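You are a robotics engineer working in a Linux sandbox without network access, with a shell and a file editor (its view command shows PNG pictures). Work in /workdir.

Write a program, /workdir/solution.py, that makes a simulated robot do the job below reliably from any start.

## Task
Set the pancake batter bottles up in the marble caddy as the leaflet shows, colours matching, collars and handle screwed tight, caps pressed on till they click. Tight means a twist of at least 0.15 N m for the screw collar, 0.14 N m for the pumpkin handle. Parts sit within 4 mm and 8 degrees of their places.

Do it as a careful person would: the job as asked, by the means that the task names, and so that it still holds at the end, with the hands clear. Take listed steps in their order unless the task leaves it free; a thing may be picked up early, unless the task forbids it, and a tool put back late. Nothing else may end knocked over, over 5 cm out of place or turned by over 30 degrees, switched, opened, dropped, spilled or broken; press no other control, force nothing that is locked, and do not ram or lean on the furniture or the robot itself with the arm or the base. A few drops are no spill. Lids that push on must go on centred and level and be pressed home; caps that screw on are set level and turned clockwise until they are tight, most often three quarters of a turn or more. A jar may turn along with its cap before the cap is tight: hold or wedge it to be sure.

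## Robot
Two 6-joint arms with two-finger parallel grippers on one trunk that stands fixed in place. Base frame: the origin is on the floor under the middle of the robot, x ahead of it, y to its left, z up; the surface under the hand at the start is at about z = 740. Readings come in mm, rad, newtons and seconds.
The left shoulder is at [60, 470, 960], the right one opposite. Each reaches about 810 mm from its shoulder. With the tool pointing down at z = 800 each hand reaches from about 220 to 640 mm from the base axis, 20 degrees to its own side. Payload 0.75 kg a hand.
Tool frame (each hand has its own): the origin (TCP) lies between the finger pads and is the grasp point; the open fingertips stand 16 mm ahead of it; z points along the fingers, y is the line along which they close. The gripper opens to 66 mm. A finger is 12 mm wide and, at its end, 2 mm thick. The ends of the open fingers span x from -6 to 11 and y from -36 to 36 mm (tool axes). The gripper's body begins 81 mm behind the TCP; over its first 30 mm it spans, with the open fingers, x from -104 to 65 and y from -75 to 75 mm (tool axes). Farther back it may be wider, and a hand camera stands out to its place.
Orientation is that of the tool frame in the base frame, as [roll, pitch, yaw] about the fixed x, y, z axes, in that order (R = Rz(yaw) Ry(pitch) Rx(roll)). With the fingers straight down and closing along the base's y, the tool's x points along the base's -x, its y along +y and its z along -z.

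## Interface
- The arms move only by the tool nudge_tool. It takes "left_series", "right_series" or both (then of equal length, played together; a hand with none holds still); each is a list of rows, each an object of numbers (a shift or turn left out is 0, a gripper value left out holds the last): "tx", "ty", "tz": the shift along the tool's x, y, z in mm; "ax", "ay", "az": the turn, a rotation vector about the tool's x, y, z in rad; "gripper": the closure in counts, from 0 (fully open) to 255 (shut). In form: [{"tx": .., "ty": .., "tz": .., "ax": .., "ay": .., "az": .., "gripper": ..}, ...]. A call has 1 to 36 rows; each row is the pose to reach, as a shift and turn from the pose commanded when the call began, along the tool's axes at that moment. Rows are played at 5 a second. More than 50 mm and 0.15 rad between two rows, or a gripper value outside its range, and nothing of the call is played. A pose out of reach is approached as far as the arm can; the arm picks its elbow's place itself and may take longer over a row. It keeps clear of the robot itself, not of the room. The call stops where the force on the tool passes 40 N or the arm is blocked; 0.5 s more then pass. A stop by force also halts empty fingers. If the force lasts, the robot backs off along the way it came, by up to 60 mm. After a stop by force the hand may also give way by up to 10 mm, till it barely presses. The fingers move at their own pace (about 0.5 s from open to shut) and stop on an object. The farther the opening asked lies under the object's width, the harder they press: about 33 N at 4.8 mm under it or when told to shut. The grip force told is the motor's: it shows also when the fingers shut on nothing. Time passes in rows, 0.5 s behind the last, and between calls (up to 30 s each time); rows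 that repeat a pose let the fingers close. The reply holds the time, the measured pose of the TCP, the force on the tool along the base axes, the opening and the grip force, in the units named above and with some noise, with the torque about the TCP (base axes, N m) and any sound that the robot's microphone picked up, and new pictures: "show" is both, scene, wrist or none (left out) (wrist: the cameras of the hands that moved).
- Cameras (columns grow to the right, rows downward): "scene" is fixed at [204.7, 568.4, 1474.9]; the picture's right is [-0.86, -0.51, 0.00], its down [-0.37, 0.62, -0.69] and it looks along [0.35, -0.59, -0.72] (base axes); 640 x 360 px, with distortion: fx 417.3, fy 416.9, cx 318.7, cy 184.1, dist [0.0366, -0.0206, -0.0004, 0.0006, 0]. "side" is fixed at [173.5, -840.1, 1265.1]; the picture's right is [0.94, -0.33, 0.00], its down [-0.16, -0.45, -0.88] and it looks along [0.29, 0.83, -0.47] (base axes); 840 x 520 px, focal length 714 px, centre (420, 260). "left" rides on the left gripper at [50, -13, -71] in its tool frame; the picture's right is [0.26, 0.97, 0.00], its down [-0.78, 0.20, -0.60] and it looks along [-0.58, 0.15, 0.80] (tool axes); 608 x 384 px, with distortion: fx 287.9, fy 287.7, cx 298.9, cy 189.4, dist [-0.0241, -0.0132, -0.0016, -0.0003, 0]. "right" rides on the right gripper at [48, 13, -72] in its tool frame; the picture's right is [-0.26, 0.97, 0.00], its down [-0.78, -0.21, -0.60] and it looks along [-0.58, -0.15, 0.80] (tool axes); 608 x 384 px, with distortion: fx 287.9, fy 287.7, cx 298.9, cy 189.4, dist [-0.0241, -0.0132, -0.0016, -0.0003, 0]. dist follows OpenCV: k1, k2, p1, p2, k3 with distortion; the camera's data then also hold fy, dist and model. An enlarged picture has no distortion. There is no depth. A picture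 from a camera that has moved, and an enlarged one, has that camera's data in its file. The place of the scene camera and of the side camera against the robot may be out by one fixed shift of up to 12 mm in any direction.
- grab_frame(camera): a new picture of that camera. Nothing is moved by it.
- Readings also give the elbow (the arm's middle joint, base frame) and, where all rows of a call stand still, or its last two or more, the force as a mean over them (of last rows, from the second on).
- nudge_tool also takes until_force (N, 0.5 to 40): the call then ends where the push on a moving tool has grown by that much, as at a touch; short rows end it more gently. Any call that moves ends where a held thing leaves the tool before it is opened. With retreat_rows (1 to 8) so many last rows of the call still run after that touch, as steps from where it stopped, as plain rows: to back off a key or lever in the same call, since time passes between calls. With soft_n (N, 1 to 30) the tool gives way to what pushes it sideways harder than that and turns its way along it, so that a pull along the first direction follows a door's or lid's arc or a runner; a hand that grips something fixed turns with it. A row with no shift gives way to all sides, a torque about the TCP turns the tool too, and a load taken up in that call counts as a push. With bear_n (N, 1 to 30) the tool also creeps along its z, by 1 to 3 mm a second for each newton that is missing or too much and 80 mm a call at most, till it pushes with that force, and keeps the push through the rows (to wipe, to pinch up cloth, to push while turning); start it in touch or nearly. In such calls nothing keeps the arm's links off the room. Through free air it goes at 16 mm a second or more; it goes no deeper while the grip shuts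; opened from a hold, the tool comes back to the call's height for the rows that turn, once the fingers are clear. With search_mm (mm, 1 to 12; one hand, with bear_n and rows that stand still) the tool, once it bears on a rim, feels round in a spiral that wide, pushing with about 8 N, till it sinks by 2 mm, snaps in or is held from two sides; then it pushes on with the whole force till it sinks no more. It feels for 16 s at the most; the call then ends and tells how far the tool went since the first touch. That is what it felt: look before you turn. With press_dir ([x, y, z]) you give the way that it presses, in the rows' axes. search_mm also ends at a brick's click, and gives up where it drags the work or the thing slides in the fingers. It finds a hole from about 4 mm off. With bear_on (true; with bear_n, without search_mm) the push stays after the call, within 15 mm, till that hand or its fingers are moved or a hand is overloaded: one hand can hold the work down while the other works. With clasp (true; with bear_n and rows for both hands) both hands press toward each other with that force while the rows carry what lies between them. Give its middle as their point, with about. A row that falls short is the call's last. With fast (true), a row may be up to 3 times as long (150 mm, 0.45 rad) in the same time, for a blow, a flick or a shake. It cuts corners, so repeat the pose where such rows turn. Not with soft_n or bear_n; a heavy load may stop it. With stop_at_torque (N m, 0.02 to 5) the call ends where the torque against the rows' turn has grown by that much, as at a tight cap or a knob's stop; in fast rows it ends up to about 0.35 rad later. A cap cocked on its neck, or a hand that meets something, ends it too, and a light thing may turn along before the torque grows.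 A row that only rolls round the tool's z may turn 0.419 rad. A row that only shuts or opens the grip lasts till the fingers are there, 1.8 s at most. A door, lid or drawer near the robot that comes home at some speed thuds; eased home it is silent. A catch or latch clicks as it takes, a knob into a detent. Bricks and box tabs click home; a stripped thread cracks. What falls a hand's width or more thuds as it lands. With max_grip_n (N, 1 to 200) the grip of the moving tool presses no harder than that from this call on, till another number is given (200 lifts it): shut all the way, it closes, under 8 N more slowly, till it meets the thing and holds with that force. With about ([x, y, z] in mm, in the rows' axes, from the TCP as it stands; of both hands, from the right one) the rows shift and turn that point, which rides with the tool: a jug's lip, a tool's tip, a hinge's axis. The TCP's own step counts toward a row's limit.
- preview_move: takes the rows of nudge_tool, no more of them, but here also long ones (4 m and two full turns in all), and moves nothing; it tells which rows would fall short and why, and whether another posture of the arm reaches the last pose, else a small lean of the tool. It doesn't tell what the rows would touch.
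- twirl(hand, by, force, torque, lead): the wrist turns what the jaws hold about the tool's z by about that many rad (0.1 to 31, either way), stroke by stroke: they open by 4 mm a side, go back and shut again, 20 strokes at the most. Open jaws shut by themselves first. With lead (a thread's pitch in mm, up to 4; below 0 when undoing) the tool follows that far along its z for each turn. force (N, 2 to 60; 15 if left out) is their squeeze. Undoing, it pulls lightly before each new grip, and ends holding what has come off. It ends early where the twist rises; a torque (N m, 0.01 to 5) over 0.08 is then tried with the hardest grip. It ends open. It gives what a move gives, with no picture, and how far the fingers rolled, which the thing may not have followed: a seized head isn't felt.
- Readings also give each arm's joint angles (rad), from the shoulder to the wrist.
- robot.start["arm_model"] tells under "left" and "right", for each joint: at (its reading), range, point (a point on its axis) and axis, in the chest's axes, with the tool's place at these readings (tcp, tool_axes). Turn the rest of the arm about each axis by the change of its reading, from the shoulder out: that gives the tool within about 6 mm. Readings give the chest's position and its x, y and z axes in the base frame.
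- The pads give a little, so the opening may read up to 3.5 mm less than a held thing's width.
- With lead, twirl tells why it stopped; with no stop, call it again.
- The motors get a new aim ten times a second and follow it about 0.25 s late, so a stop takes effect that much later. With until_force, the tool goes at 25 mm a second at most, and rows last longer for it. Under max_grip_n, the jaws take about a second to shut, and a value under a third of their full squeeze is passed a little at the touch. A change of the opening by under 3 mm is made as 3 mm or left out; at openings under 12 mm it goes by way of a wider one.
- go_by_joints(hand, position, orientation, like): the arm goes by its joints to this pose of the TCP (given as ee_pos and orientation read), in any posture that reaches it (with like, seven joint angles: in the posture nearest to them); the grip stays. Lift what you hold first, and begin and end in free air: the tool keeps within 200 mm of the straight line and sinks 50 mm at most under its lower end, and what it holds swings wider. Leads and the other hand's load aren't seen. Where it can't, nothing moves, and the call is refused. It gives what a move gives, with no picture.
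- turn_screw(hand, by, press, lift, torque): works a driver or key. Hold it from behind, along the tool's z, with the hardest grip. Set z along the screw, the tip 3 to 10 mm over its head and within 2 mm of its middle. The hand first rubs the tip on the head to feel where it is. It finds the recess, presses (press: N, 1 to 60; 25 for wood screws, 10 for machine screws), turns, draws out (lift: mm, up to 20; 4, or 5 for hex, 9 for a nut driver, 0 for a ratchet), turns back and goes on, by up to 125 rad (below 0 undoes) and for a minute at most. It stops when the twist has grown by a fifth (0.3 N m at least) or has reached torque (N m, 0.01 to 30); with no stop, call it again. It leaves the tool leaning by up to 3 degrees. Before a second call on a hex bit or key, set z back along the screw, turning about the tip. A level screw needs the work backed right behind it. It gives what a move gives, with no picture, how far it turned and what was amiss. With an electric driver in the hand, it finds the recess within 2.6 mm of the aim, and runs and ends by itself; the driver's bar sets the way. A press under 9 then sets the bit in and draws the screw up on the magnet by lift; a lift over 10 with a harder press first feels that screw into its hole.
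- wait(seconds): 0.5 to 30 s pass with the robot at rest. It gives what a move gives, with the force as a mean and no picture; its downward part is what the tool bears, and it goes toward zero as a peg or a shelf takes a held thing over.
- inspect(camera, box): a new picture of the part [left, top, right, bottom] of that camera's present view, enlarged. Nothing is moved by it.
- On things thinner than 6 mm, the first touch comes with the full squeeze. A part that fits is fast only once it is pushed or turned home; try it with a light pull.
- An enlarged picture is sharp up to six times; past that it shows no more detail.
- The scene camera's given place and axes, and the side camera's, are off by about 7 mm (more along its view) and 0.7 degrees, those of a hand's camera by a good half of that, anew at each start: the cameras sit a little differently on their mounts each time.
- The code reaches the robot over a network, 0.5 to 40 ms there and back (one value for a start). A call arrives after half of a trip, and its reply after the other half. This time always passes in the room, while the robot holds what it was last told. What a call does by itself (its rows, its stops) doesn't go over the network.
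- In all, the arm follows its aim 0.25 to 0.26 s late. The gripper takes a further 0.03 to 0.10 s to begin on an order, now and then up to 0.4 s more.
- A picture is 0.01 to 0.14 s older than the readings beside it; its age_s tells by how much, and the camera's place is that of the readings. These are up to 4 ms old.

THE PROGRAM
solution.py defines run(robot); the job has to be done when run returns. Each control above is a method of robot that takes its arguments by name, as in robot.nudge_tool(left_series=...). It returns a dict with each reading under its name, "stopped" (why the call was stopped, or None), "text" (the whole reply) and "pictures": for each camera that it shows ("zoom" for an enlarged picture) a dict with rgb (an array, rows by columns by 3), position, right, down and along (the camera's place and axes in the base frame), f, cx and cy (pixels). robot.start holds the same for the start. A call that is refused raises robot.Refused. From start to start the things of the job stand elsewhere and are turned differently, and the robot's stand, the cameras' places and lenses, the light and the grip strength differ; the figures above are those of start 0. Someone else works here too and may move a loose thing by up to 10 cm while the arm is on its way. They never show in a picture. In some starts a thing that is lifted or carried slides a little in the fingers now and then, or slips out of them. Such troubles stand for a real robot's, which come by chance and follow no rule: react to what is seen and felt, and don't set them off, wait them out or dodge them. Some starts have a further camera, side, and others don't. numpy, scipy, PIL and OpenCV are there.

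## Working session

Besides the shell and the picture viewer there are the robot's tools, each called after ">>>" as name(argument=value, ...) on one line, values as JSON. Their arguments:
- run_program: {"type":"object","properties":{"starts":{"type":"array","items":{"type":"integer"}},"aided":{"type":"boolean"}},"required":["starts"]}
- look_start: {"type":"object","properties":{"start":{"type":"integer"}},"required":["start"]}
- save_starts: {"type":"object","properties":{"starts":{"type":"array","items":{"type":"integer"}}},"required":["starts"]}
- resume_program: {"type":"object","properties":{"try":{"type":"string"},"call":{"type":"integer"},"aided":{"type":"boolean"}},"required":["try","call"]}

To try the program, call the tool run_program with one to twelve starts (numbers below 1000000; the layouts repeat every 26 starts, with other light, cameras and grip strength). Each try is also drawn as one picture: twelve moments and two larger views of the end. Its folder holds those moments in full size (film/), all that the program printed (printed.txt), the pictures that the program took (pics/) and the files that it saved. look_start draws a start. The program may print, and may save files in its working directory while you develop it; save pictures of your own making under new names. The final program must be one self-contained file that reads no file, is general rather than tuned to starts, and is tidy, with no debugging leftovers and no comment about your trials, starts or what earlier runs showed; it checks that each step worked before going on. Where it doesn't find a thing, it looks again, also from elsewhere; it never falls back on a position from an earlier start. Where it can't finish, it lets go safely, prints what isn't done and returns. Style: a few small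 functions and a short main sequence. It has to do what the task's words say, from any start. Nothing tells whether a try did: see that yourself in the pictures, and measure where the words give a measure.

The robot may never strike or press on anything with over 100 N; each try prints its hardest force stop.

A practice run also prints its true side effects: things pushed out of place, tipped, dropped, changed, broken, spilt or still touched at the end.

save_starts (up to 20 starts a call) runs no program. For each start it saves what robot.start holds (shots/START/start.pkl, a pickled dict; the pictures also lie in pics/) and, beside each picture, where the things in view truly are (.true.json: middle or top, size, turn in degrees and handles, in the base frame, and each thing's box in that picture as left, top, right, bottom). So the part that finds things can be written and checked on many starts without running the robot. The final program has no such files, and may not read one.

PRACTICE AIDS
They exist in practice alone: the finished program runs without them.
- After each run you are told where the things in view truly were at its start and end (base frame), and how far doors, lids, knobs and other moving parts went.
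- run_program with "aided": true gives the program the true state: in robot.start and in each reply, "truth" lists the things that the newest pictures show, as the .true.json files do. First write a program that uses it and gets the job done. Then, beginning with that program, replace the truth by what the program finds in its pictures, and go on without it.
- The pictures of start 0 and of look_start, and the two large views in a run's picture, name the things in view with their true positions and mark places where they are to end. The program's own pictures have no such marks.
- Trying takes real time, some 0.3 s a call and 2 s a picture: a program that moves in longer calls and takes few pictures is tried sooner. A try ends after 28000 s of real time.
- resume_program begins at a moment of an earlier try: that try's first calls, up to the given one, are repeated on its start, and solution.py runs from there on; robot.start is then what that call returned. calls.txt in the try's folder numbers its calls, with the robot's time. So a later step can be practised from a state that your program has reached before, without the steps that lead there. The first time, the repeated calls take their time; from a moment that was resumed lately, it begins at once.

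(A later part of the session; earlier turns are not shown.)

```bash
cd /workdir && ls && ls src tools tmp | head -100 && cat tools/build.sh && diff -r src tmp/src_028
```

```text
__pycache__
old
pics
runs
shots
solution.py
src
start0
tmp
tools
src:
10_geom.py
20_arm.py
25_shapes.py
30_view.py
40_calib.py
50_fit.py
55_find.py
60_plan.py
70_cell.py
80_steps.py
90_main.py

tmp:
a.png
a.py
a.txt
b.png
b.txt
body.py
c1.txt
c2.txt
cov.py
cover.py
d1.py
d2.py
d3.py
d4.py
d5.py
d6.py
da.txt
db.txt
det.py
det2.py
det3.py
det4.py
drop
e1.py
e2.py
e3.py
e4.py
e5.py
end029.png
fa.txt
fake
fake0
fake1
fake10
fake11
fake12
fake13
fake14
fake15
fake16
fake17
fake18
fake19
fake2
fake20
fake21
fake22
fake23
fake24
fake25
fake3
fake4
fake5
fake6
fake7
fake8
fake9
fb.txt
fk.sh
fl.py
fl2.py
hp.py
hp2.py
hs.sh
k.py
k0
k1
k2
k3
k4
k5
k6
k7
known0.pkl
known1.pkl
known2.pkl
known3.pkl
known4.pkl
known5.pkl
known6.pkl
known7.pkl
lie.py
m.png
m0.png
m1.png
m2.png
#!/bin/bash
cd /workdir; cat src/[1-9]*.py "$@" > solution.py; python3 -c "import ast;ast.parse(open('solution.py').read())"
diff -r src/25_shapes.py tmp/src_028/25_shapes.py
10c10
< # skew: how far the line of closing is turned toward its axis; flats: whether it is gripped by flat sides.
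---
> # skew: how far the line of closing is turned toward its axis.
13,14c13
< Part = namedtuple("Part", "grip width opening past home loose lip over rests under skew flats worth",
<                   defaults=[2.0, 0.0, False, 0.9])
---
> Part = namedtuple("Part", "grip width opening past home loose lip over rests under skew", defaults=[2.0, 0.0])
21,30c20,23
< 
< # Other ways to grip a part, for moving it to where it is better gripped. Those of low worth are a last resort.
< SPARE_GRIPS = {
<     "bottle": [dict(grip=grip, width=44.0, opening=54.0, past=4.0, flats=True, worth=0.3) for grip in (62, 42, 20)],
<     "nozzle": [dict(grip=11.0, width=22.0, opening=36.0, under=2.0),
<                *(dict(grip=19.0, width=39.0, opening=50.0, past=3.0, under=2.0, skew=skew * DEG, worth=0.1) for skew in (-76, 76))],
<     "collar": [dict(grip=10.0, past=4.0), dict(grip=10.0, width=20.0, opening=34.0, past=4.0, skew=90 * DEG, worth=0.1)],
<     "cap": [dict(grip=10.5, past=3.5), dict(grip=10.5, width=21.0, opening=33.0, past=3.5, skew=90 * DEG, worth=0.1)],
<     "handle": [*(dict(grip=grip, width=16.0, opening=30.0, past=3 + grip / 40) for grip in range(115, 30, -15)),
<                *(dict(width=39.5, opening=52.0, past=6.0, skew=skew * DEG) for skew in (-35, 35))]}
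---
> SPARE_GRIPS = {"nozzle": [dict(grip=11.0, width=22.0, opening=36.0, under=2.0)],
>                "collar": [dict(grip=10.0, past=4.0)], "cap": [dict(grip=10.5, past=3.5)],
>                "handle": [*(dict(grip=grip, width=16.0, opening=30.0, past=3 + grip / 40) for grip in range(115, 30, -15)),
>                           *(dict(width=39.5, opening=52.0, past=6.0, skew=skew * DEG) for skew in (-35, 35))]}
diff -r src/60_plan.py tmp/src_028/60_plan.py
56d55
<     table[:, part.flats & (np.abs(np.sin(2 * HEADINGS)) > 0.01)] = -9
diff -r src/80_steps.py tmp/src_028/80_steps.py
96c96
<     grip = max(grips, key=lambda grip: min(np.max(list(grips[grip].values())), grip.worth) - abs(grip.grip - 100) / 500)
---
>     grip = max(grips, key=lambda grip: min(np.max(list(grips[grip].values())), 0.9) - abs(grip.grip - 100) / 500)
```

```bash
cd /workdir && cp tmp/sol_028.py solution.py && wc src/*.py && cat src/10_geom.py src/20_arm.py src/25_shapes.py
```

```text
   92   391  2673 src/10_geom.py
  187  1146  9588 src/20_arm.py
  157  1123  8569 src/25_shapes.py
   74   357  3473 src/30_view.py
   70   412  3415 src/40_calib.py
  123   819  6450 src/50_fit.py
  108   782  6167 src/55_find.py
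  123   959  6682 src/60_plan.py
  175  1224 10176 src/70_cell.py
  350  1900 15209 src/80_steps.py
   80   338  3054 src/90_main.py
 1539  9451 75456 total
"""Sets up the pancake batter set as its leaflet shows: bottles, nozzles, collars, caps, then the handle.

Both hand cameras first survey the table. Their pictures calibrate the arms, and each thing is found
by fitting its shape to them. One hand then brings each part to the caddy while the other hand's
camera watches. Collars and handle are turned till the wrist reads them tight, caps are pressed till
they click, and each part is measured at its place before the next is begun. After any trouble the
robot sets down what it holds, surveys the table again and repeats the step.

Lengths are in mm and angles in rad, in the base frame. Poses are 4 x 4 matrices.
"""
import functools
import itertools
import re
from collections import namedtuple

import cv2
import numpy as np
from scipy.ndimage import gaussian_filter, maximum_filter
from scipy.spatial import ConvexHull, cKDTree
from scipy.spatial.transform import Rotation

TABLE = 740.0
UP = np.array([0.0, 0.0, 1.0])
DEG = np.pi / 180


class Failed(Exception):
    """A step did not work."""


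# ---------------------------------------------------------------- poses

def dot(a, b):
    return sum(a[..., i] * b[..., i] for i in range(a.shape[-1]))


def unit(v):
    return v / np.sqrt(dot(v, v))[..., None]


def shift(x=0.0, y=0.0, z=0.0):
    pose = np.eye(4)
    pose[:3, 3] = x, y, z
    return pose


def turn(axis, angle):
    """Turn about the x, y or z axis (0, 1, 2); an array of angles gives an array of poses."""
    pose = np.tile(np.eye(4), np.shape(angle) + (1, 1))
    i, j = (axis + 1) % 3, (axis + 2) % 3
    pose[..., i, i] = pose[..., j, j] = np.cos(angle)
    pose[..., j, i], pose[..., i, j] = np.sin(angle), -np.sin(angle)
    return pose


def as_pose(step):
    """The pose made of a shift and a rotation vector."""
    pose = shift(*step[:3])
    pose[:3, :3] = Rotation.from_rotvec(step[3:]).as_matrix()
    return pose


def as_step(pose):
    return np.r_[pose[:3, 3], Rotation.from_matrix(pose[:3, :3]).as_rotvec()]


def carry(pose, points):
    return points @ np.swapaxes(pose[..., :3, :3], -1, -2) + pose[..., None, :3, 3]


def between(a, b, share):
    return a @ as_pose(as_step(np.linalg.inv(a) @ b) * share)


def pointing(heading, tilt):
    """Fingers down, leaning by tilt toward heading, closing level, the camera underneath."""
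    return turn(2, heading) @ turn(1, np.pi - tilt)


def about(point, pose):
    """The motion of a pose, taken about this point."""
    return shift(*point) @ pose @ shift(*-point)


def lean(pose):
    return np.arccos(np.clip(pose[2, 2], -1, 1))


def spin(pose):
    return np.arctan2(pose[1, 0] - pose[0, 1], pose[0, 0] + pose[1, 1])


# ---------------------------------------------------------------- arms

UPPER_ARM, FOREARM, HAND_LENGTH = np.array([60.0, 0.0, 300.0]), 300.0, 199.7
JOINT_LOW = np.array([-2.9, -1.6, 0.42, -2.8, 0.2, -2.8])
JOINT_HIGH = np.array([2.9, 1.19, 2.85, 2.8, 2.05, 2.8])
STIFFNESS = np.array([43.0, 265.0, 227.0, 10.4, 37.0, 10.4])
LEAD = np.array([0.9, 0.7, 0.8, 0.9, 0.9, 0.9])
WRIST = [3, 4, 5]
ROW_KEYS = ("tx", "ty", "tz", "ax", "ay", "az")
OPEN = 66.0


def links(shoulder, q):
    """Poses of the elbow, the wrist and the tool at the joint angles q."""
    q = np.moveaxis(q, -1, 0)
    elbow = shift(*shoulder) @ turn(2, q[0]) @ turn(1, q[1]) @ shift(*UPPER_ARM)
    wrist = elbow @ turn(1, q[2]) @ shift(z=FOREARM)
    return elbow, wrist, wrist @ turn(2, q[3]) @ turn(1, q[4]) @ turn(2, q[5]) @ shift(z=HAND_LENGTH)


def joints_for(shoulder, tool):
    """Joint angles (elbow up, wrist bent down) of tool poses; NaN where out of reach."""
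    reach = tool[..., :3, 3] - HAND_LENGTH * tool[..., :3, 2] - shoulder
    span, upper = np.linalg.norm(reach, axis=-1), np.linalg.norm(UPPER_ARM)
    waist, slope = np.arctan2(reach[..., 1], reach[..., 0]), np.arccos(reach[..., 2] / span)
    with np.errstate(invalid="ignore"):
        lift = slope - np.arccos((upper ** 2 + span ** 2 - FOREARM ** 2) / (2 * upper * span))
        fore = slope + np.arccos((FOREARM ** 2 + span ** 2 - upper ** 2) / (2 * FOREARM * span))
    lift = lift - np.arctan2(UPPER_ARM[0], UPPER_ARM[2])
    m = turn(1, -fore) @ turn(2, -waist) @ tool
    return np.stack([waist, lift, fore - lift, np.arctan2(m[..., 1, 2], m[..., 0, 2]),
                     np.arccos(np.clip(m[..., 2, 2], -1, 1)), np.arctan2(m[..., 2, 1], -m[..., 2, 0])], -1)


class Arm:
    """One arm. q holds the joint angles as read, aim the commanded ones, zero the encoders' errors."""

    def __init__(self, robot, name):
        self.robot, self.name, self.side = robot, name, 1 if name == "left" else -1
        self.shoulder = np.add(robot.start["chest position"], robot.start["arm_model"][name]["point"][1])
        self.zero, self.mount, self.stand = np.zeros(6), np.eye(4), np.eye(4)
        self.held, self.grasp, self.clicked = None, None, False
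        self.read(robot.start)
        self.aim = self.q - self.sag(self.q)
        self.eye = np.linalg.inv(self.forward(self.q)) @ camera_pose(robot.start["pictures"][name])

    def forward(self, q):
        return self.stand @ links(self.shoulder, q)[2]

    def solve(self, tool):
        """The readings at which the tool truly has this pose."""
        return joints_for(self.shoulder, np.linalg.inv(self.stand) @ tool) - self.zero

    @property
    def tool(self):
        return self.forward(self.q + self.zero)

    @property
    def tip(self):
        """The foot of what is held, else the TCP, in the tool's axes."""
        return self.grasp[:3, 3] if self.held else np.zeros(3)

    def read(self, reply):
        get = lambda key: np.array(reply[f"{self.name}_{key}"], float)
        told = shift(*get("ee_pos"))
        told[:3, :3] = Rotation.from_euler("xyz", get("orientation")).as_matrix()
        coarse = np.delete(get("joint angles"), 2) * [-self.side, 1, 1, -self.side, 1, -self.side]
        step = np.r_[as_step(np.linalg.inv(self.forward(coarse)) @ self.stand @ told), np.zeros(6)]
        weight = 1 / np.repeat([0.1, 0.001, 0.003], [3, 3, 6])
        self.q = coarse + np.linalg.lstsq(np.r_[self.jacobian(coarse), np.eye(6)] * weight[:, None], step * weight)[0]
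        self.force, self.torque = get("force"), get("ft_torque")
        self.width, self.squeeze = float(get("grip_width")), float(get("finger_force"))

    def jacobian(self, q):
        """The tool's motion, in its own axes, for a turn of each joint."""
        moved = np.linalg.inv(self.forward(q)) @ self.forward(q + 1e-5 * np.eye(6))
        return np.array([as_step(m) for m in moved]).T / 1e-5

    def sag(self, q):
        """How far the joints hang off their aim under the arm's weight."""
        elbow, wrist, tool = (np.hypot(*(link[:2, 3] - self.shoulder[:2])) for link in links(self.shoulder, q))
        return np.array([0, 2.6e-5 * (elbow + wrist) + 1.0e-5 * tool, 0.007, 0, 0.004, 0])

    def slack(self, q):
        """How far the joints trail their aim by friction."""
        return np.array([0.004, 0.55 * self.sag(q)[1], 0.008, 0.003, 0.003, 0.005])

    def aims(self, path):
        """The aims that lead the joints along the path in spite of sag and friction."""
        at, lead, aims = self.q, np.zeros(6), []
        for q in path:
            moves = np.abs(q - at) > 0.001
            at, lead = np.where(moves, q, at), np.where(moves, np.sign(q - at), lead)
            aims.append(q - self.sag(q) + LEAD * lead * self.slack(q))
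        return aims

    def rows(self, aims, width=None):
        back = np.linalg.inv(self.forward(self.aim))
        grip = {} if width is None else {"gripper": round(255 * (1 - width / OPEN))}
        return [dict(zip(ROW_KEYS, as_step(back @ self.forward(aim)).tolist()), **grip) for aim in aims]

    def rest_aim(self, travel):
        """After a free move, the readings tell where the aim must lie."""
        centre, slack = self.q - self.sag(self.q), self.slack(self.q)
        lead = np.clip(self.aim - centre, -1.3 * slack, 1.3 * slack)
        self.aim = centre + np.where(np.abs(travel) > 0.01, (lead + np.sign(travel) * slack) / 2, lead)

    def play(self, aims, width=None, **options):
        """Plays the aims as rows, and tells whether a twist stopped them."""
        for i in range(0, len(aims), 36):
            reply = self.robot.nudge_tool(**{self.name + "_series": self.rows(aims[i:i + 36], width)}, **options)
            self.read(reply)
            self.clicked |= bool(re.search("heard.*(snap|click)", reply["text"]))
            self.aim = self.q - self.sag(self.q) if reply["stopped"] else aims[i:i + 36][-1]
            if reply["stopped"]:
                if "stop_at_torque" in options and re.search("torque|twist|N m", reply["stopped"]):
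                    return True
                raise Failed(f"the {self.name} arm was stopped: {reply['stopped']}")
        return False

    def sweep(self, start, goal, mm=40, rad=0.12):
        """Joint angles on the straight way from start to goal, a row apart."""
        fine = self.forward(np.linspace(start, goal, 9))
        steps = np.array([as_step(s) for s in np.linalg.inv(fine[:-1]) @ fine[1:]])
        count = 8 * max(np.linalg.norm(steps[:, :3], axis=1).max() / mm, np.linalg.norm(steps[:, 3:], axis=1).max() / rad,
                        np.abs(goal - start).max() / 1.6)
        return list(np.linspace(start, goal, int(count) + 2)[1:])

    def line(self, start, goal, mm=20):
        """Joint angles that take the tool along a straight line, a row apart."""
        step = as_step(np.linalg.inv(start) @ goal)
        count = int(max(np.linalg.norm(step[:3]) / mm, np.linalg.norm(step[3:]) / 0.1)) + 1
        path = [self.solve(between(start, goal, (i + 1) / count)) for i in range(count)]
        if np.isnan(path).any():
            raise Failed(f"out of the {self.name} arm's reach")
        return path

    def miss(self, goal):
        """The way from the tip to where it is with the tool at the goal."""
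        return (goal - self.tool)[:3] @ np.r_[self.tip, 1]

    def slopes(self):
        """How the tip shifts and turns with each joint."""
        jacobian = self.jacobian(self.q + self.zero)
        return self.tool[:3, :3] @ (jacobian[:3] + np.cross(jacobian[3:].T, self.tip).T), jacobian[3:]

    def shifted(self, move, joints):
        """The turn of these joints alone that shifts the tip by move (x, y and perhaps z) and turns the tool least."""
        step, (shifts, turns) = np.zeros(6), self.slopes()
        step[joints] = np.linalg.lstsq(np.r_[shifts[:len(move)], 5 * turns][:, joints], np.r_[move, 0, 0, 0])[0]
        return step

    def follow(self, path, width=None):
        """Moves through free air, with the fingers first set to the width if one is given."""
        before = path[-2] if len(path) > 1 else self.q
        self.play([self.aim] * (width is not None) + self.aims(path + path[-1:]), width)
        self.rest_aim(path[-1] - before)

    def move(self, goal, width=None, mm=20):
        self.follow(self.line(self.tool, goal, mm), width)

    def settle(self, goal, across=0.5, height=2.0):
        """Brings the tip to where it is with the tool at the goal; the wrist, which sticks least, does the last of it."""
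        for tries_left in range(10, 0, -1):
            miss, twist = self.miss(goal), np.linalg.norm(as_step(np.linalg.inv(self.tool) @ goal)[3:])
            if tries_left > 3 and (np.hypot(*miss[:2]) > 3 or abs(miss[2]) > height or twist > 1.3 * DEG):
                self.move(goal, mm=10)
                if np.linalg.norm(self.force) > 20:
                    raise Failed(f"the {self.name} hand has met something")
            elif np.hypot(*miss[:2]) > across:
                self.follow([self.q + self.shifted(miss[:2], WRIST)])
            else:
                return

    def strain(self, q, force):
        """How far the aim has to lie beyond q for the tool to push down with this force."""
        torque = -force * (self.forward(q)[:3, :3] @ self.jacobian(q)[:3])[2] / 1000
        return torque / STIFFNESS

    def relax(self):
        """Takes the strain off the arm."""
        self.play(list(np.linspace(self.aim, self.q - self.sag(self.q), 3)[1:]))

    def grip(self, width, force=200):
        self.play([self.aim], width, max_grip_n=force)


# ---------------------------------------------------------------- shapes

TONES = {"purple": (0.3, -1.0, 0.7), "green": (-0.4, 1.0, -0.6), "orange": (0.8, -0.3, -0.5), "dark": (-0.3, -0.3, -0.3)}
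COLOURS = ("purple", "green", "orange")
POCKETS = {"purple": (58.0, 0.0), "green": (-29.0, -50.2), "orange": (-29.0, 50.2)}
DOTS = {"purple": (58.5, 36.8), "green": (-64.6, -35.1), "orange": (-64.6, 35.1)}

# grip: the height on its axis at which a part is gripped; width: its width there; opening: that of the fingers round it;
# past: how far the fingertips reach past its axis; under: how far below the TCP the fingers take it;
# skew: how far the line of closing is turned toward its axis; flats: whether it is gripped by flat sides.
# Heights of its foot in the caddy: home in the end, loose when just set on, lip where it can catch, over all beneath it.
# rests: the leans, in degrees, at which it can come to rest on the table.
Part = namedtuple("Part", "grip width opening past home loose lip over rests under skew flats worth",
                  defaults=[2.0, 0.0, False, 0.9])
PARTS = {"bottle": Part(98.0, 27.0, 47.0, 9.0, 8.0, 8.0, 35.0, 36.0, (0, 90)),
         "nozzle": Part(34.5, 8.0, 28.0, 5.0, 110.0, 110.0, 118.0, 118.0, (0, 104), 4.0),
         "collar": Part(15.0, 38.0, 52.0, 7.0, 96.0, 103.0, 112.0, 148.0, (0, 90, 180)),
         "cap": Part(13.0, 16.0, 36.0, 6.5, 136.3, 137.3, 148.0, 148.0, (0, 90, 180)),
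         "handle": Part(152.5, 41.0, 54.0, 8.0, 36.0, 40.5, 50.0, 50.0, (85, 95)),
         "caddy": Part(*np.zeros(8), (0,)), "block": Part(*np.zeros(8), (0,))}

# Other ways to grip a part, for moving it to where it is better gripped. Those of low worth are a last resort.
SPARE_GRIPS = {
    "bottle": [dict(grip=grip, width=44.0, opening=54.0, past=4.0, flats=True, worth=0.3) for grip in (62, 42, 20)],
    "nozzle": [dict(grip=11.0, width=22.0, opening=36.0, under=2.0),
               *(dict(grip=19.0, width=39.0, opening=50.0, past=3.0, under=2.0, skew=skew * DEG, worth=0.1) for skew in (-76, 76))],
    "collar": [dict(grip=10.0, past=4.0), dict(grip=10.0, width=20.0, opening=34.0, past=4.0, skew=90 * DEG, worth=0.1)],
    "cap": [dict(grip=10.5, past=3.5), dict(grip=10.5, width=21.0, opening=33.0, past=3.5, skew=90 * DEG, worth=0.1)],
    "handle": [*(dict(grip=grip, width=16.0, opening=30.0, past=3 + grip / 40) for grip in range(115, 30, -15)),
               *(dict(width=39.5, opening=52.0, past=6.0, skew=skew * DEG) for skew in (-35, 35))]}


class Piece:
    """A convex piece of a thing; a flat one is a mark on it. tone names its colour, if it has a telling one."""

    def __init__(self, points, tone=None):
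        self.points, self.tone = np.array(points, float), tone
        self.middle = self.points.mean(0)
        self.radius = np.linalg.norm(self.points - self.middle, axis=1).max()
        self.flat = np.ptp(self.points[:, 2]) < 0.01
        self.planes = None if self.flat else np.unique(ConvexHull(self.points).equations.round(4), axis=0)

    def hides(self, eye, points, margin):
        """Which of the points lie behind this piece, grown by the margin; all in its own axes."""
        start = self.planes @ np.r_[eye, 1] - margin
        slope = self.planes[:, :3] @ (points - eye).T + 1e-9
        reach = -start[:, None] / slope
        return np.where(slope < 0, reach, 0).max(0) < np.where(slope > 0, reach, 1).min(0).clip(None, 1)


def turned(*profile, at=(0.0, 0.0), sides=40):
    """Points of a turned piece from its (radius, height) pairs."""
    angle = np.arange(sides) * 2 * np.pi / sides
    return np.concatenate([np.c_[at[0] + r * np.cos(angle), at[1] + r * np.sin(angle), np.full(sides, z)] for r, z in profile])


def square(half, corner, z, at=(0.0, 0.0)):
    points = turned((corner, z), sides=20) @ turn(2, np.pi / 20)[:3, :3]
    points[:, :2] += np.sign(points[:, :2]) * (half - corner) + at
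    return points


def pieces_of(kind, colour):
    if kind == "bottle":
        return [Piece(np.r_[square(21, 5, 0), square(22, 6, 2), square(22, 6, 74), turned((14, 86))], colour),
                Piece(turned((13.5, 86), (13.5, 102))), Piece(turned((8.2, 102), (8.2, 108), (6.2, 110)))]
    if kind == "nozzle":
        return [Piece(turned((10.5, 2), (10.5, 11), (6, 26))), Piece(turned((13, 0), (13, 2))),
                Piece(turned((4, 26), (4, 37), (3, 38)))]
    if kind == "collar":
        return [Piece(turned((19, 0), (19, 18), (18, 20)), colour), Piece(turned((11.2, 20))), Piece(turned((14.5, 0)))]
    if kind == "cap":
        return [Piece(turned((8, 0), (8, 17), (6, 21)), colour), Piece(turned((4.7, 0)), "dark")]
    if kind == "handle":
        bulge = [(20.7 * np.cos(a), 152.5 + 17.7 * np.sin(a)) for a in np.linspace(-1.25, 1.25, 9)]
        return [Piece(turned(*bulge), "orange"), Piece(turned(*((8, z) for z in range(0, 137, 34))), "dark")]
    if kind == "block":
        return [Piece(np.r_[square(32, 5, 0), square(32, 5, 40)], "orange"), Piece(turned((8.5, 40)), "dark")]
    return [Piece(turned((99.6, 0), (99.6, 35), sides=90)), Piece(turned((3.9, 35), (3.9, 48.5), (2.7, 50))),
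            *(Piece(square(22.5, 0.1, 33.8, at), "dark") for at in POCKETS.values()),
            *(Piece(turned((6, 35.5), at=at), colour) for colour, at in DOTS.items())]


class Thing:
    """A thing of the set. Its z is its own axis, from the middle of its foot. seat is its pose in the caddy, once there."""

    def __init__(self, kind, colour=None, pose=None):
        self.kind, self.colour, self.pose, self.seat = kind, colour, pose, None
        self.part, self.pieces = PARTS[kind], pieces_of(kind, colour)
        self.score, self.missed_at, self.failed_grasps = 0.0, np.zeros(3), []

    @property
    def points(self):
        return np.concatenate([piece.points for piece in self.pieces])

    @property
    def pivot(self):
        return self.pose[:3, 3] + self.part.grip * self.pose[:3, 2]

    def step(self, step):
        """Shifts the thing, and turns it about the point where it is gripped."""
        self.pose = about(self.pivot, as_pose(step)) @ self.pose

    def come_to_rest(self):
        """Lets the thing sink onto the table, at the nearest lean at which it rests."""
        tipping = min((rest * DEG - lean(self.pose) for rest in self.part.rests), key=abs)
        pose = about(self.pose[:3, 3], as_pose(np.r_[0, 0, 0, tipping * unit(np.cross(UP, self.pose[:3, 2]) + 1e-9)])) @ self.pose
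        self.pose = shift(z=TABLE - carry(pose, self.points)[:, 2].min()) @ pose

    def __str__(self):
        return f"{self.colour or ''} {self.kind}".strip()


def joined(first, *rest):
    """One thing made of several that stand on each other."""
    whole = Thing(first.kind, first.colour, first.pose)
    whole.pieces += [Piece(carry(np.linalg.inv(first.pose) @ t.pose, p.points), p.tone) for t in rest for p in t.pieces]
    return whole


def solids_of(things):
    return [(piece, thing.pose) for thing in things for piece in thing.pieces if not piece.flat]


def columns(things):
    """Things as upright columns (x, y, radius, top) that hold them."""
    found = []
    for thing in things:
        for piece, pose in solids_of([thing]):
            low, high, points = piece.points.min(0), piece.points.max(0), carry(pose, piece.points)
            counts = (5, 5, 1) if thing.kind == "block" else (1, 1, 1 + int((high - low)[2] * np.sin(lean(pose)) / 15))
            middles = carry(pose, low + (high - low) * (np.array(list(np.ndindex(counts))) + 0.5) / counts)
            radius = np.linalg.norm(points[:, None, :2] - middles[:, :2], axis=2).min(1).max()
            found += [(*middle[:2], radius, points[:, 2].max()) for middle in middles]
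    return np.reshape(found, (-1, 4))


def clearance(points, blocks):
    """The least gap between each set of points and the columns."""
    gap = np.full(points.shape[:-2], 100.0)
    low, high = points.min(-2), points.max(-2)
    for x, y, radius, top in blocks:
        near = (np.maximum(low[..., :2] - (x, y), (x, y) - high[..., :2]).max(-1) < radius + 40) & (low[..., 2] < top + 40)
        if near.any():
            some = points[near]
            own = np.maximum(np.hypot(some[..., 0] - x, some[..., 1] - y) - radius, some[..., 2] - top)
            gap[near] = np.minimum(gap[near], own.min(-1))
    return gap


FINGER = Piece([(-3, 0, 16), (9, 0, 16), (-3, 2, 16), (9, 2, 16), (31, 0, -50), (31, 22, -50), (-25, 0, -50), (-25, 22, -50)])


def fingers(tool, width):
    return [(FINGER, tool @ np.diag([1, side, 1, 1]) @ shift(y=width / 2)) for side in (1, -1)]
```

```bash
cd /workdir && cat src/60_plan.py src/70_cell.py
```

```text
# ---------------------------------------------------------------- planning

HEADINGS = np.arange(0, 360, 5) * DEG
SLANTS = np.arange(-120, 151, 5) * DEG
HOVER = 45.0
TRUNK = np.array([(118.0, y, 70.0, 848.0) for y in range(-640, 641, 40)])

Transfer = namedtuple("Transfer", "merit ease arm slant heading end_heading")


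def grasp(part, heading, slant):
    """The tool's pose in the axes of a part that it grips."""
    return shift(z=part.grip) @ turn(2, heading) @ turn(0, part.skew) @ pointing(0, slant) @ shift(x=-part.under, z=part.past - 16)


def hand_points(arm, width):
    """Points on the outside of a hand, in the tool's axes."""
    finger = [(x, width / 2 + y, 16 - 66 * t) for t in np.linspace(0, 1, 7) for x, y in
              ((8 + 23 * t, 0), (8 + 23 * t, 2 + 20 * t), (-3 - 22 * t, 2 + 20 * t))]
    finger += [(28, width / 2 + y, -68) for y in (0, 15, 30)]
    rail = [(x, y, z) for x, z in ((28, -81), (28, -103), (-28, -81)) for y in np.linspace(-75, 75, 11)]
    camera = [(x, y - 13 * arm.side, z) for x, z in ((40, -76), (54, -68), (63, -80), (52, -90)) for y in (-8, 0, 8)]
    body = [(x, y, z) for x, z in ((-65, -81), (-104, -81), (-104, -135), (35, -130), (35, -170)) for y in (-22, 0, 22)]
    return np.array(finger + [(x, -y, z) for x, y, z in finger] + rail + camera + body)


def arm_points(arm, q):
    """Points on the outside of the hand and the forearm at these joint angles."""
    _, wrist, tool = (arm.stand @ link for link in links(arm.shoulder, np.array(q) + arm.zero))
    forearm = turned(*((35, z) for z in np.arange(20, -FOREARM, -40)), sides=4)
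    return np.concatenate([carry(tool, hand_points(arm, OPEN)), carry(wrist, forearm)], -2).reshape(-1, 3)


def freedom(arm, tools):
    """How far the joints are from their limits at these poses; below 0 where they can't be reached."""
    q = arm.solve(tools)
    return np.nan_to_num(np.minimum(q - JOINT_LOW, JOINT_HIGH - q).min(-1), nan=-1.0)


def ease(arm, tools, width, blocks, rise=HOVER):
    """How comfortably the hand gets down to these poses: 1 is plenty of room, below 0 it may touch something."""
    room = np.minimum(freedom(arm, tools), freedom(arm, shift(z=rise) @ tools)) / 0.25
    able, hand = room > 0, hand_points(arm, width)
    points = carry(tools[able], hand)
    floor = np.where(hand[:, 2] > 0, 4 * (points[..., 2] - TABLE), points[..., 2] - TABLE)
    room[able] = np.minimum(room[able], (np.minimum(clearance(points, blocks), floor.min(-1)) - 4) / 12)
    return np.where(able, np.minimum(room, 1 + room / 20), -9)


def grasp_ease(arm, part, pose, blocks, rise, failed):
    """The ease of each grasp, by slant and heading, on the part at this pose; those like a failed one come last."""
    tools = pose @ grasp(part, HEADINGS, SLANTS[:, None])
    rises = tools[..., 2, :3].T
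    askew = 2 * np.abs(rises[1]) if lean(pose) > 0.5 else np.max([8 * np.abs(rises[1]), 2 * rises[0], 3 * rises[2] + 2.4], 0)
    table = np.minimum(ease(arm, tools, part.opening, blocks, rise), 1.2 - askew.T)
    table[:, part.flats & (np.abs(np.sin(2 * HEADINGS)) > 0.01)] = -9
    for tool in failed:
        table = np.where(np.linalg.norm((tools - tool) * (1, 1, 1, 0.01), axis=(2, 3)) < 0.5, table.clip(None, 0.16), table)
    return table


def carry_ease(arm, tools, blocks):
    """The ease of these poses for the hand with what it holds."""
    room = clearance(carry(tools @ arm.grasp, arm.held.points[::5]), blocks) / 30
    return np.minimum(ease(arm, tools, arm.held.part.opening, blocks), room)


def best_transfer(thing, starts, ends):
    """The arm and grasp that serve best at both ends; starts and ends hold each arm's grasp_ease."""
    found, headings = [], HEADINGS.reshape(4 if thing.kind == "bottle" else len(HEADINGS), -1)
    for arm in starts:
        start, end = (table[arm].reshape(len(SLANTS), *headings.shape) for table in (starts, ends))
        both = np.minimum(start.max(1), end.max(1))
        merit = 0.8 * both + 0.1 * (start.max(1) + end.max(1)) - 0.3 * np.abs(SLANTS[:, None] - 0.3) * (lean(thing.pose) < 0.5)
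        i, j = np.unravel_index(merit.argmax(), both.shape)
        found.append(Transfer(merit[i, j], both[i, j], arm, SLANTS[i], *(headings[t[i, :, j].argmax(), j] for t in (start, end))))
    return max(found, key=lambda way: way.merit)


def best_stroke(tables):
    """The arm and slant with the widest free swing round a part, the heading at which a clockwise stroke begins, and its swing."""
    found = []
    for (arm, table), steps in itertools.product(tables.items(), range(2, 15)):
        least = np.min([np.roll(table, -i, axis=1) for i in range(steps + 1)], axis=0)
        score = np.minimum(least, 0.05) * 40 + np.minimum(least, 0.7) + 0.7 * np.log(steps) - 0.3 * np.abs(SLANTS[:, None])
        i, j = np.unravel_index(score.argmax(), score.shape)
        found.append((score[i, j], least[i, j], arm, SLANTS[i], HEADINGS[j] + HEADINGS[steps], HEADINGS[steps]))
    _, least, *stroke = max(found, key=lambda each: each[0])
    if least < 0:
        raise Failed("no room to turn it")
    return stroke


def raised(arm, tool, height):
    """Joint angles for the pose lifted to this height, drawn in and turned where the arm could not reach it."""
    tool = shift(z=max(height - tool[2, 3], 0)) @ tool
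    wrist = tool[:3, 3] - HAND_LENGTH * tool[:3, 2] - arm.shoulder
    excess = 1 - np.sqrt(595 ** 2 - wrist[2] ** 2) / np.hypot(*wrist[:2])
    return np.clip(arm.solve(shift(*(-max(excess, 0) * wrist[:2])) @ tool), JOINT_LOW - 0.1, JOINT_HIGH + 0.1)


def route(arm, goal, blocks):
    """Joint angles that take the hand, and what it holds, to the goal over whatever stands between."""
    points, droop = hand_points(arm, arm.width if arm.held else OPEN), 0
    if arm.held:
        load = carry(arm.grasp, arm.held.points[::5])
        points, droop = np.r_[points, load], np.r_[0 * points[:, 0], 0.2 * np.linalg.norm(load, axis=1) * (arm.held.kind == "handle")]
    start, best = arm.tool, (0, None, None)
    for height in np.arange(min(start[2, 3], goal[2, 3]), 1160, 15):
        first, last = raised(arm, start, height), raised(arm, goal, height)
        swept = carry(arm.forward(np.linspace(first, last, 30) + arm.zero), points)
        swept[..., 2] -= droop
        gap = min(swept[..., 2].min() - TABLE, clearance(swept, blocks).min())
        if gap > best[0] + 1:
            best = gap, first, last
        if best[0] > 22:
            break
    _, first, last = best
    if first is None:
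        raise Failed(f"no way there for the {arm.name} arm")
    return arm.line(start, arm.forward(first + arm.zero)) + arm.sweep(first, last) + arm.line(arm.forward(last + arm.zero), goal)


# ---------------------------------------------------------------- the work cell

# Survey poses of the left hand, mirrored for the right: x, y, z, then heading inward, tilt and roll in degrees.
SURVEY = [(270, 170, 1020, 25, -10, 0), (380, 140, 1000, 0, 5, 0), (440, 160, 930, 12, 35, 0), (480, 135, 920, 68, 38, 0),
          (490, 230, 960, 45, 15, 25), (560, 330, 960, 25, 15, -20), (600, 400, 915, 15, 5, 0), (560, 420, 970, -15, 10, 0),
          (420, 400, 940, 50, 30, 0), (290, 420, 1020, 5, -5, 0), (250, 300, 1000, 70, 0, 0), (300, 200, 925, 90, 0, 0),
          (290, 180, 925, -60, 0, 0), (350, 260, 930, 20, 15, -45), (330, 200, 1060, 40, 15, 30)]
SURVEY_SHIFTS = [(-20, 30, 10, -15, 0, 0), (0, 0, 0, 0, 0, 0), (20, 15, 20, 10, 5, 0)]
PARK = (330, 400, 1000, 20, 10, 0)


def station(arm, x, y, z, heading, tilt, roll):
    return shift(x, arm.side * y, z) @ pointing(-arm.side * heading * DEG, tilt * DEG) @ turn(2, arm.side * roll * DEG)


class Cell:
    """The robot, and what it knows of the table."""

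    def __init__(self, robot):
        self.robot, self.arms = robot, [Arm(robot, "left"), Arm(robot, "right")]
        self.caddy, self.clutter, self.watcher, self.surveys = Thing("caddy"), np.zeros((0, 4)), None, 0
        self.things = [self.caddy, *(Thing(kind, colour) for kind in ("bottle", "collar", "cap") for colour in COLOURS),
                       Thing("block"), Thing("handle"), *(Thing("nozzle") for _ in COLOURS)]

    def other(self, arm):
        return self.arms[arm is self.arms[0]]

    def besides(self, *things):
        return [thing for thing in self.things if thing not in things and thing.pose is not None]

    def blocks(self, *without):
        return np.r_[columns(self.besides(*without)), self.clutter, TRUNK]

    def seated(self):
        return [thing for thing in self.things if thing.seat is not None]

    def stack(self, pose):
        """The parts that are set up at this place of the caddy."""
        return [thing for thing in self.seated() if np.hypot(*(thing.pose - pose)[:2, 3]) < 15]

    def eases(self, thing, part, pose, rise=HOVER):
        """Each arm's grasp_ease, with the far end of a lying thing counted as in the way."""
        own = columns([Thing(thing.kind, thing.colour, pose)])
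        far = np.linalg.norm(own[:, :2] - (pose @ shift(z=part.grip))[:2, 3], axis=1) > 45
        blocks = np.r_[self.blocks(thing, *self.stack(pose)), own[far]]
        return {arm: grasp_ease(arm, part, pose, blocks, rise, thing.failed_grasps) for arm in self.arms}

    def go(self, arm, goal, width=None):
        """Moves through free air, well over the loose things too, as they may have been shifted."""
        loose = columns(self.besides(arm.held, self.caddy, *self.seated())) + (0, 0, 100, -10)
        arm.follow(route(arm, goal, np.r_[self.blocks(arm.held), loose]), width)

    def park(self, arm):
        if np.linalg.norm((arm.tool - station(arm, *PARK))[:3, 3]) > 30:
            self.go(arm, station(arm, *PARK), OPEN)

    def survey(self):
        """Moves both hands through the survey poses, a little elsewhere each time, and gives the pictures from each."""
        views, self.surveys = [], self.surveys + 1
        for place in np.add(SURVEY, SURVEY_SHIFTS[self.surveys % len(SURVEY_SHIFTS)]):
            while min(clearance(carry(station(arm, *place), hand_points(arm, OPEN)), self.blocks()) for arm in self.arms) < 30:
                place[2] += 10
            paths = [arm.sweep(arm.q, arm.solve(station(arm, *place))) for arm in self.arms]
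            aims = [arm.aims(path + path[-1:] * (max(map(len, paths)) + 1 - len(path))) for arm, path in zip(self.arms, paths)]
            reply = self.robot.nudge_tool(**{arm.name + "_series": arm.rows(a) for arm, a in zip(self.arms, aims)}, show="wrist")
            for arm, path, a in zip(self.arms, paths, aims):
                arm.aim, travel = a[-1], path[-1] - arm.q
                arm.read(reply)
                arm.rest_aim(travel)
            views += [View(arm, reply["pictures"][arm.name], self.arms) for arm in self.arms]
        return views

    def level(self, views):
        """Corrects the arms' stand so that the things stand on a level table."""
        upright = [thing for thing in self.besides() if lean(thing.pose) < 0.1]
        feet, weight = np.array([thing.pose[:3, 3] for thing in upright]), np.ones(len(upright))
        rows = np.c_[feet[:, :2], weight]
        for _ in range(5):
            a, b, c = np.linalg.lstsq(rows * weight[:, None], feet[:, 2] * weight)[0]
            weight = 1 / np.hypot(1, rows @ (a, b, c) - feet[:, 2])
        stand = shift(z=TABLE) @ as_pose(np.r_[0, 0, 0, -b, a, 0]) @ shift(z=-c)
        for arm in self.arms:
            arm.stand = stand
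        for thing in self.besides():
            thing.pose = stand @ thing.pose
        for thing in upright:
            thing.pose = shift(*thing.pose[:2, 3], TABLE) @ turn(2, spin(thing.pose))
        for view in views:
            view.place()

    def locate(self, views, thorough):
        """Finds the things whose place is not known; if thorough, it goes near the small ones to be sure."""
        for kind, group in itertools.groupby([t for t in self.things if t.pose is None], lambda thing: thing.kind):
            shares, closely = votes(views, self.besides()), thorough and kind in ("nozzle", "collar", "cap")
            for thing in group:
                for thing.score, thing.pose in candidates(thing, views, shares, self.besides(), 5 if thorough else 2)[:5]:
                    if thing.score > 0.2 and persist(self, lambda _: self.examine(thing)) if closely else thing.score > SURE_SCORE:
                        break
                else:
                    thing.score, thing.pose = 0.0, None

    def examine(self, thing):
        """Sees from close by, and from two sides, which way up a small thing has come to rest."""
        point, views = np.r_[carry(thing.pose, thing.pieces[0].middle[None])[0, :2], TABLE + 20], []
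        arm, others = self.arms[int(point[1] < 0)], self.besides(thing)
        self.park(self.other(arm))
        for _ in range(2):
            self.watch(arm, point, [thing], views[-1].eye if views else point + UP)
            views.append(self.close_up(arm, point + 5 * UP, 100))
        self.park(arm)
        _, thing.pose = max(try_spot(thing, point[:2], views, others, 10), key=lambda pair: pair[0])
        if fit(thing, views, resting_doubt(thing, 3, 1), others) < SURE_SCORE:
            raise Failed(f"the {thing} is not where it seemed to be")
        thing.come_to_rest()

    def get_to_know(self):
        """Calibrates the arms, and finds the set and all else on the table."""
        views = self.survey()
        sightings = Sightings(views)
        calibrate(self.arms, sightings)
        self.locate(views, False)
        self.level(views)
        self.clutter = clutter(votes(views, self.besides()), sightings.points(), self.besides())
        if any(thing.pose is None for thing in self.things if thing.kind != "block"):
            self.look_again()

    def look_again(self):
        """Looks over the table, and finds anew what is no longer at its place."""
        views = self.survey()
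        for thing in self.besides(*self.seated()):
            near, missed = best_views(views, thing.pivot + 20 * UP, 12), (thing.pose[:3, 3] == thing.missed_at).all()
            score = fit(thing, near, resting_doubt(thing, 1.5, 0.5), self.besides(thing))
            if missed or score < max(0.7 * thing.score, SURE_SCORE):
                thing.pose = None
        self.locate(views, True)
        if self.caddy.pose is not None:
            for thing in self.seated():
                thing.pose = self.caddy.pose @ thing.seat

    def close_up(self, arm, point, span):
        """An enlarged picture from the hand's camera, span high around the point."""
        reply, picture = self.robot.wait(seconds=0.5), self.robot.start["pictures"][arm.name]
        for each in self.arms:
            each.read(reply)
        size = np.array(picture["rgb"].shape[1::-1])
        seen = carry(np.linalg.inv(arm.tool @ arm.mount @ arm.eye), point[None])[0]
        half = size / 2 * np.clip(span * picture["f"] / seen[2] / size[1], 1 / 6, 1)
        middle = np.clip(seen[:2] / seen[2] * picture["f"] + [picture["cx"], picture["cy"]], half, size - half)
        zoom = self.robot.inspect(camera=arm.name, box=np.r_[middle - half, middle + half].round().astype(int).tolist())
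        return View(arm, zoom["pictures"]["zoom"], self.arms)

    def watch(self, arm, point, subjects, across):
        """Brings the idle hand's camera to a clear view of the subjects at the point, across the view from another eye."""
        self.watcher, worker = arm, self.other(arm)
        taken = cKDTree(np.concatenate([arm_points(worker, worker.q) + height * UP for height in (-40, 0, 35)]))
        gap = lambda q: taken.query(arm_points(arm, q))[0].min()
        heading, tilt, far = np.meshgrid(HEADINGS, np.arange(10, 60, 10) * DEG, (200, 250, 300))
        tools = pointing(heading.ravel(), tilt.ravel())
        ways = (tools @ arm.eye)[:, :3, :3] @ unit(np.array([0, -0.25, 1]))
        eyes = point - ways * far.ravel()[:, None]
        tools[:, :3, 3] += eyes - (tools @ arm.eye)[:, :3, 3]
        score = np.linalg.norm(np.cross(ways, unit(point - across)), axis=1) + 0.3 * np.hypot(*ways[:, :2].T) - far.ravel() / 1500
        score = np.where(ease(arm, tools, OPEN, self.blocks() + (0, 0, 10, 10), 0) > 0.4, score, -9)
        for lowest in (point, point - 35 * UP):
            score += 0.45 * np.tanh(clearance(np.linspace(lowest - 30 * ways, eyes, 30, axis=1), self.blocks(*subjects)) / 7)
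        for tool in tools[np.argsort(-score)[:np.sum(score > -5)]]:
            if gap(arm.solve(tool)) > 50 and gap(arm.sweep(arm.solve(tool), arm.solve(station(arm, *PARK)))) > 45:
                for _ in range(2):
                    path = route(arm, tool, self.blocks())
                    if gap(path) > min(45, gap(arm.q) - 5):
                        return arm.follow(path, OPEN)
                    self.park(arm)
        raise Failed("no place to watch from")
```

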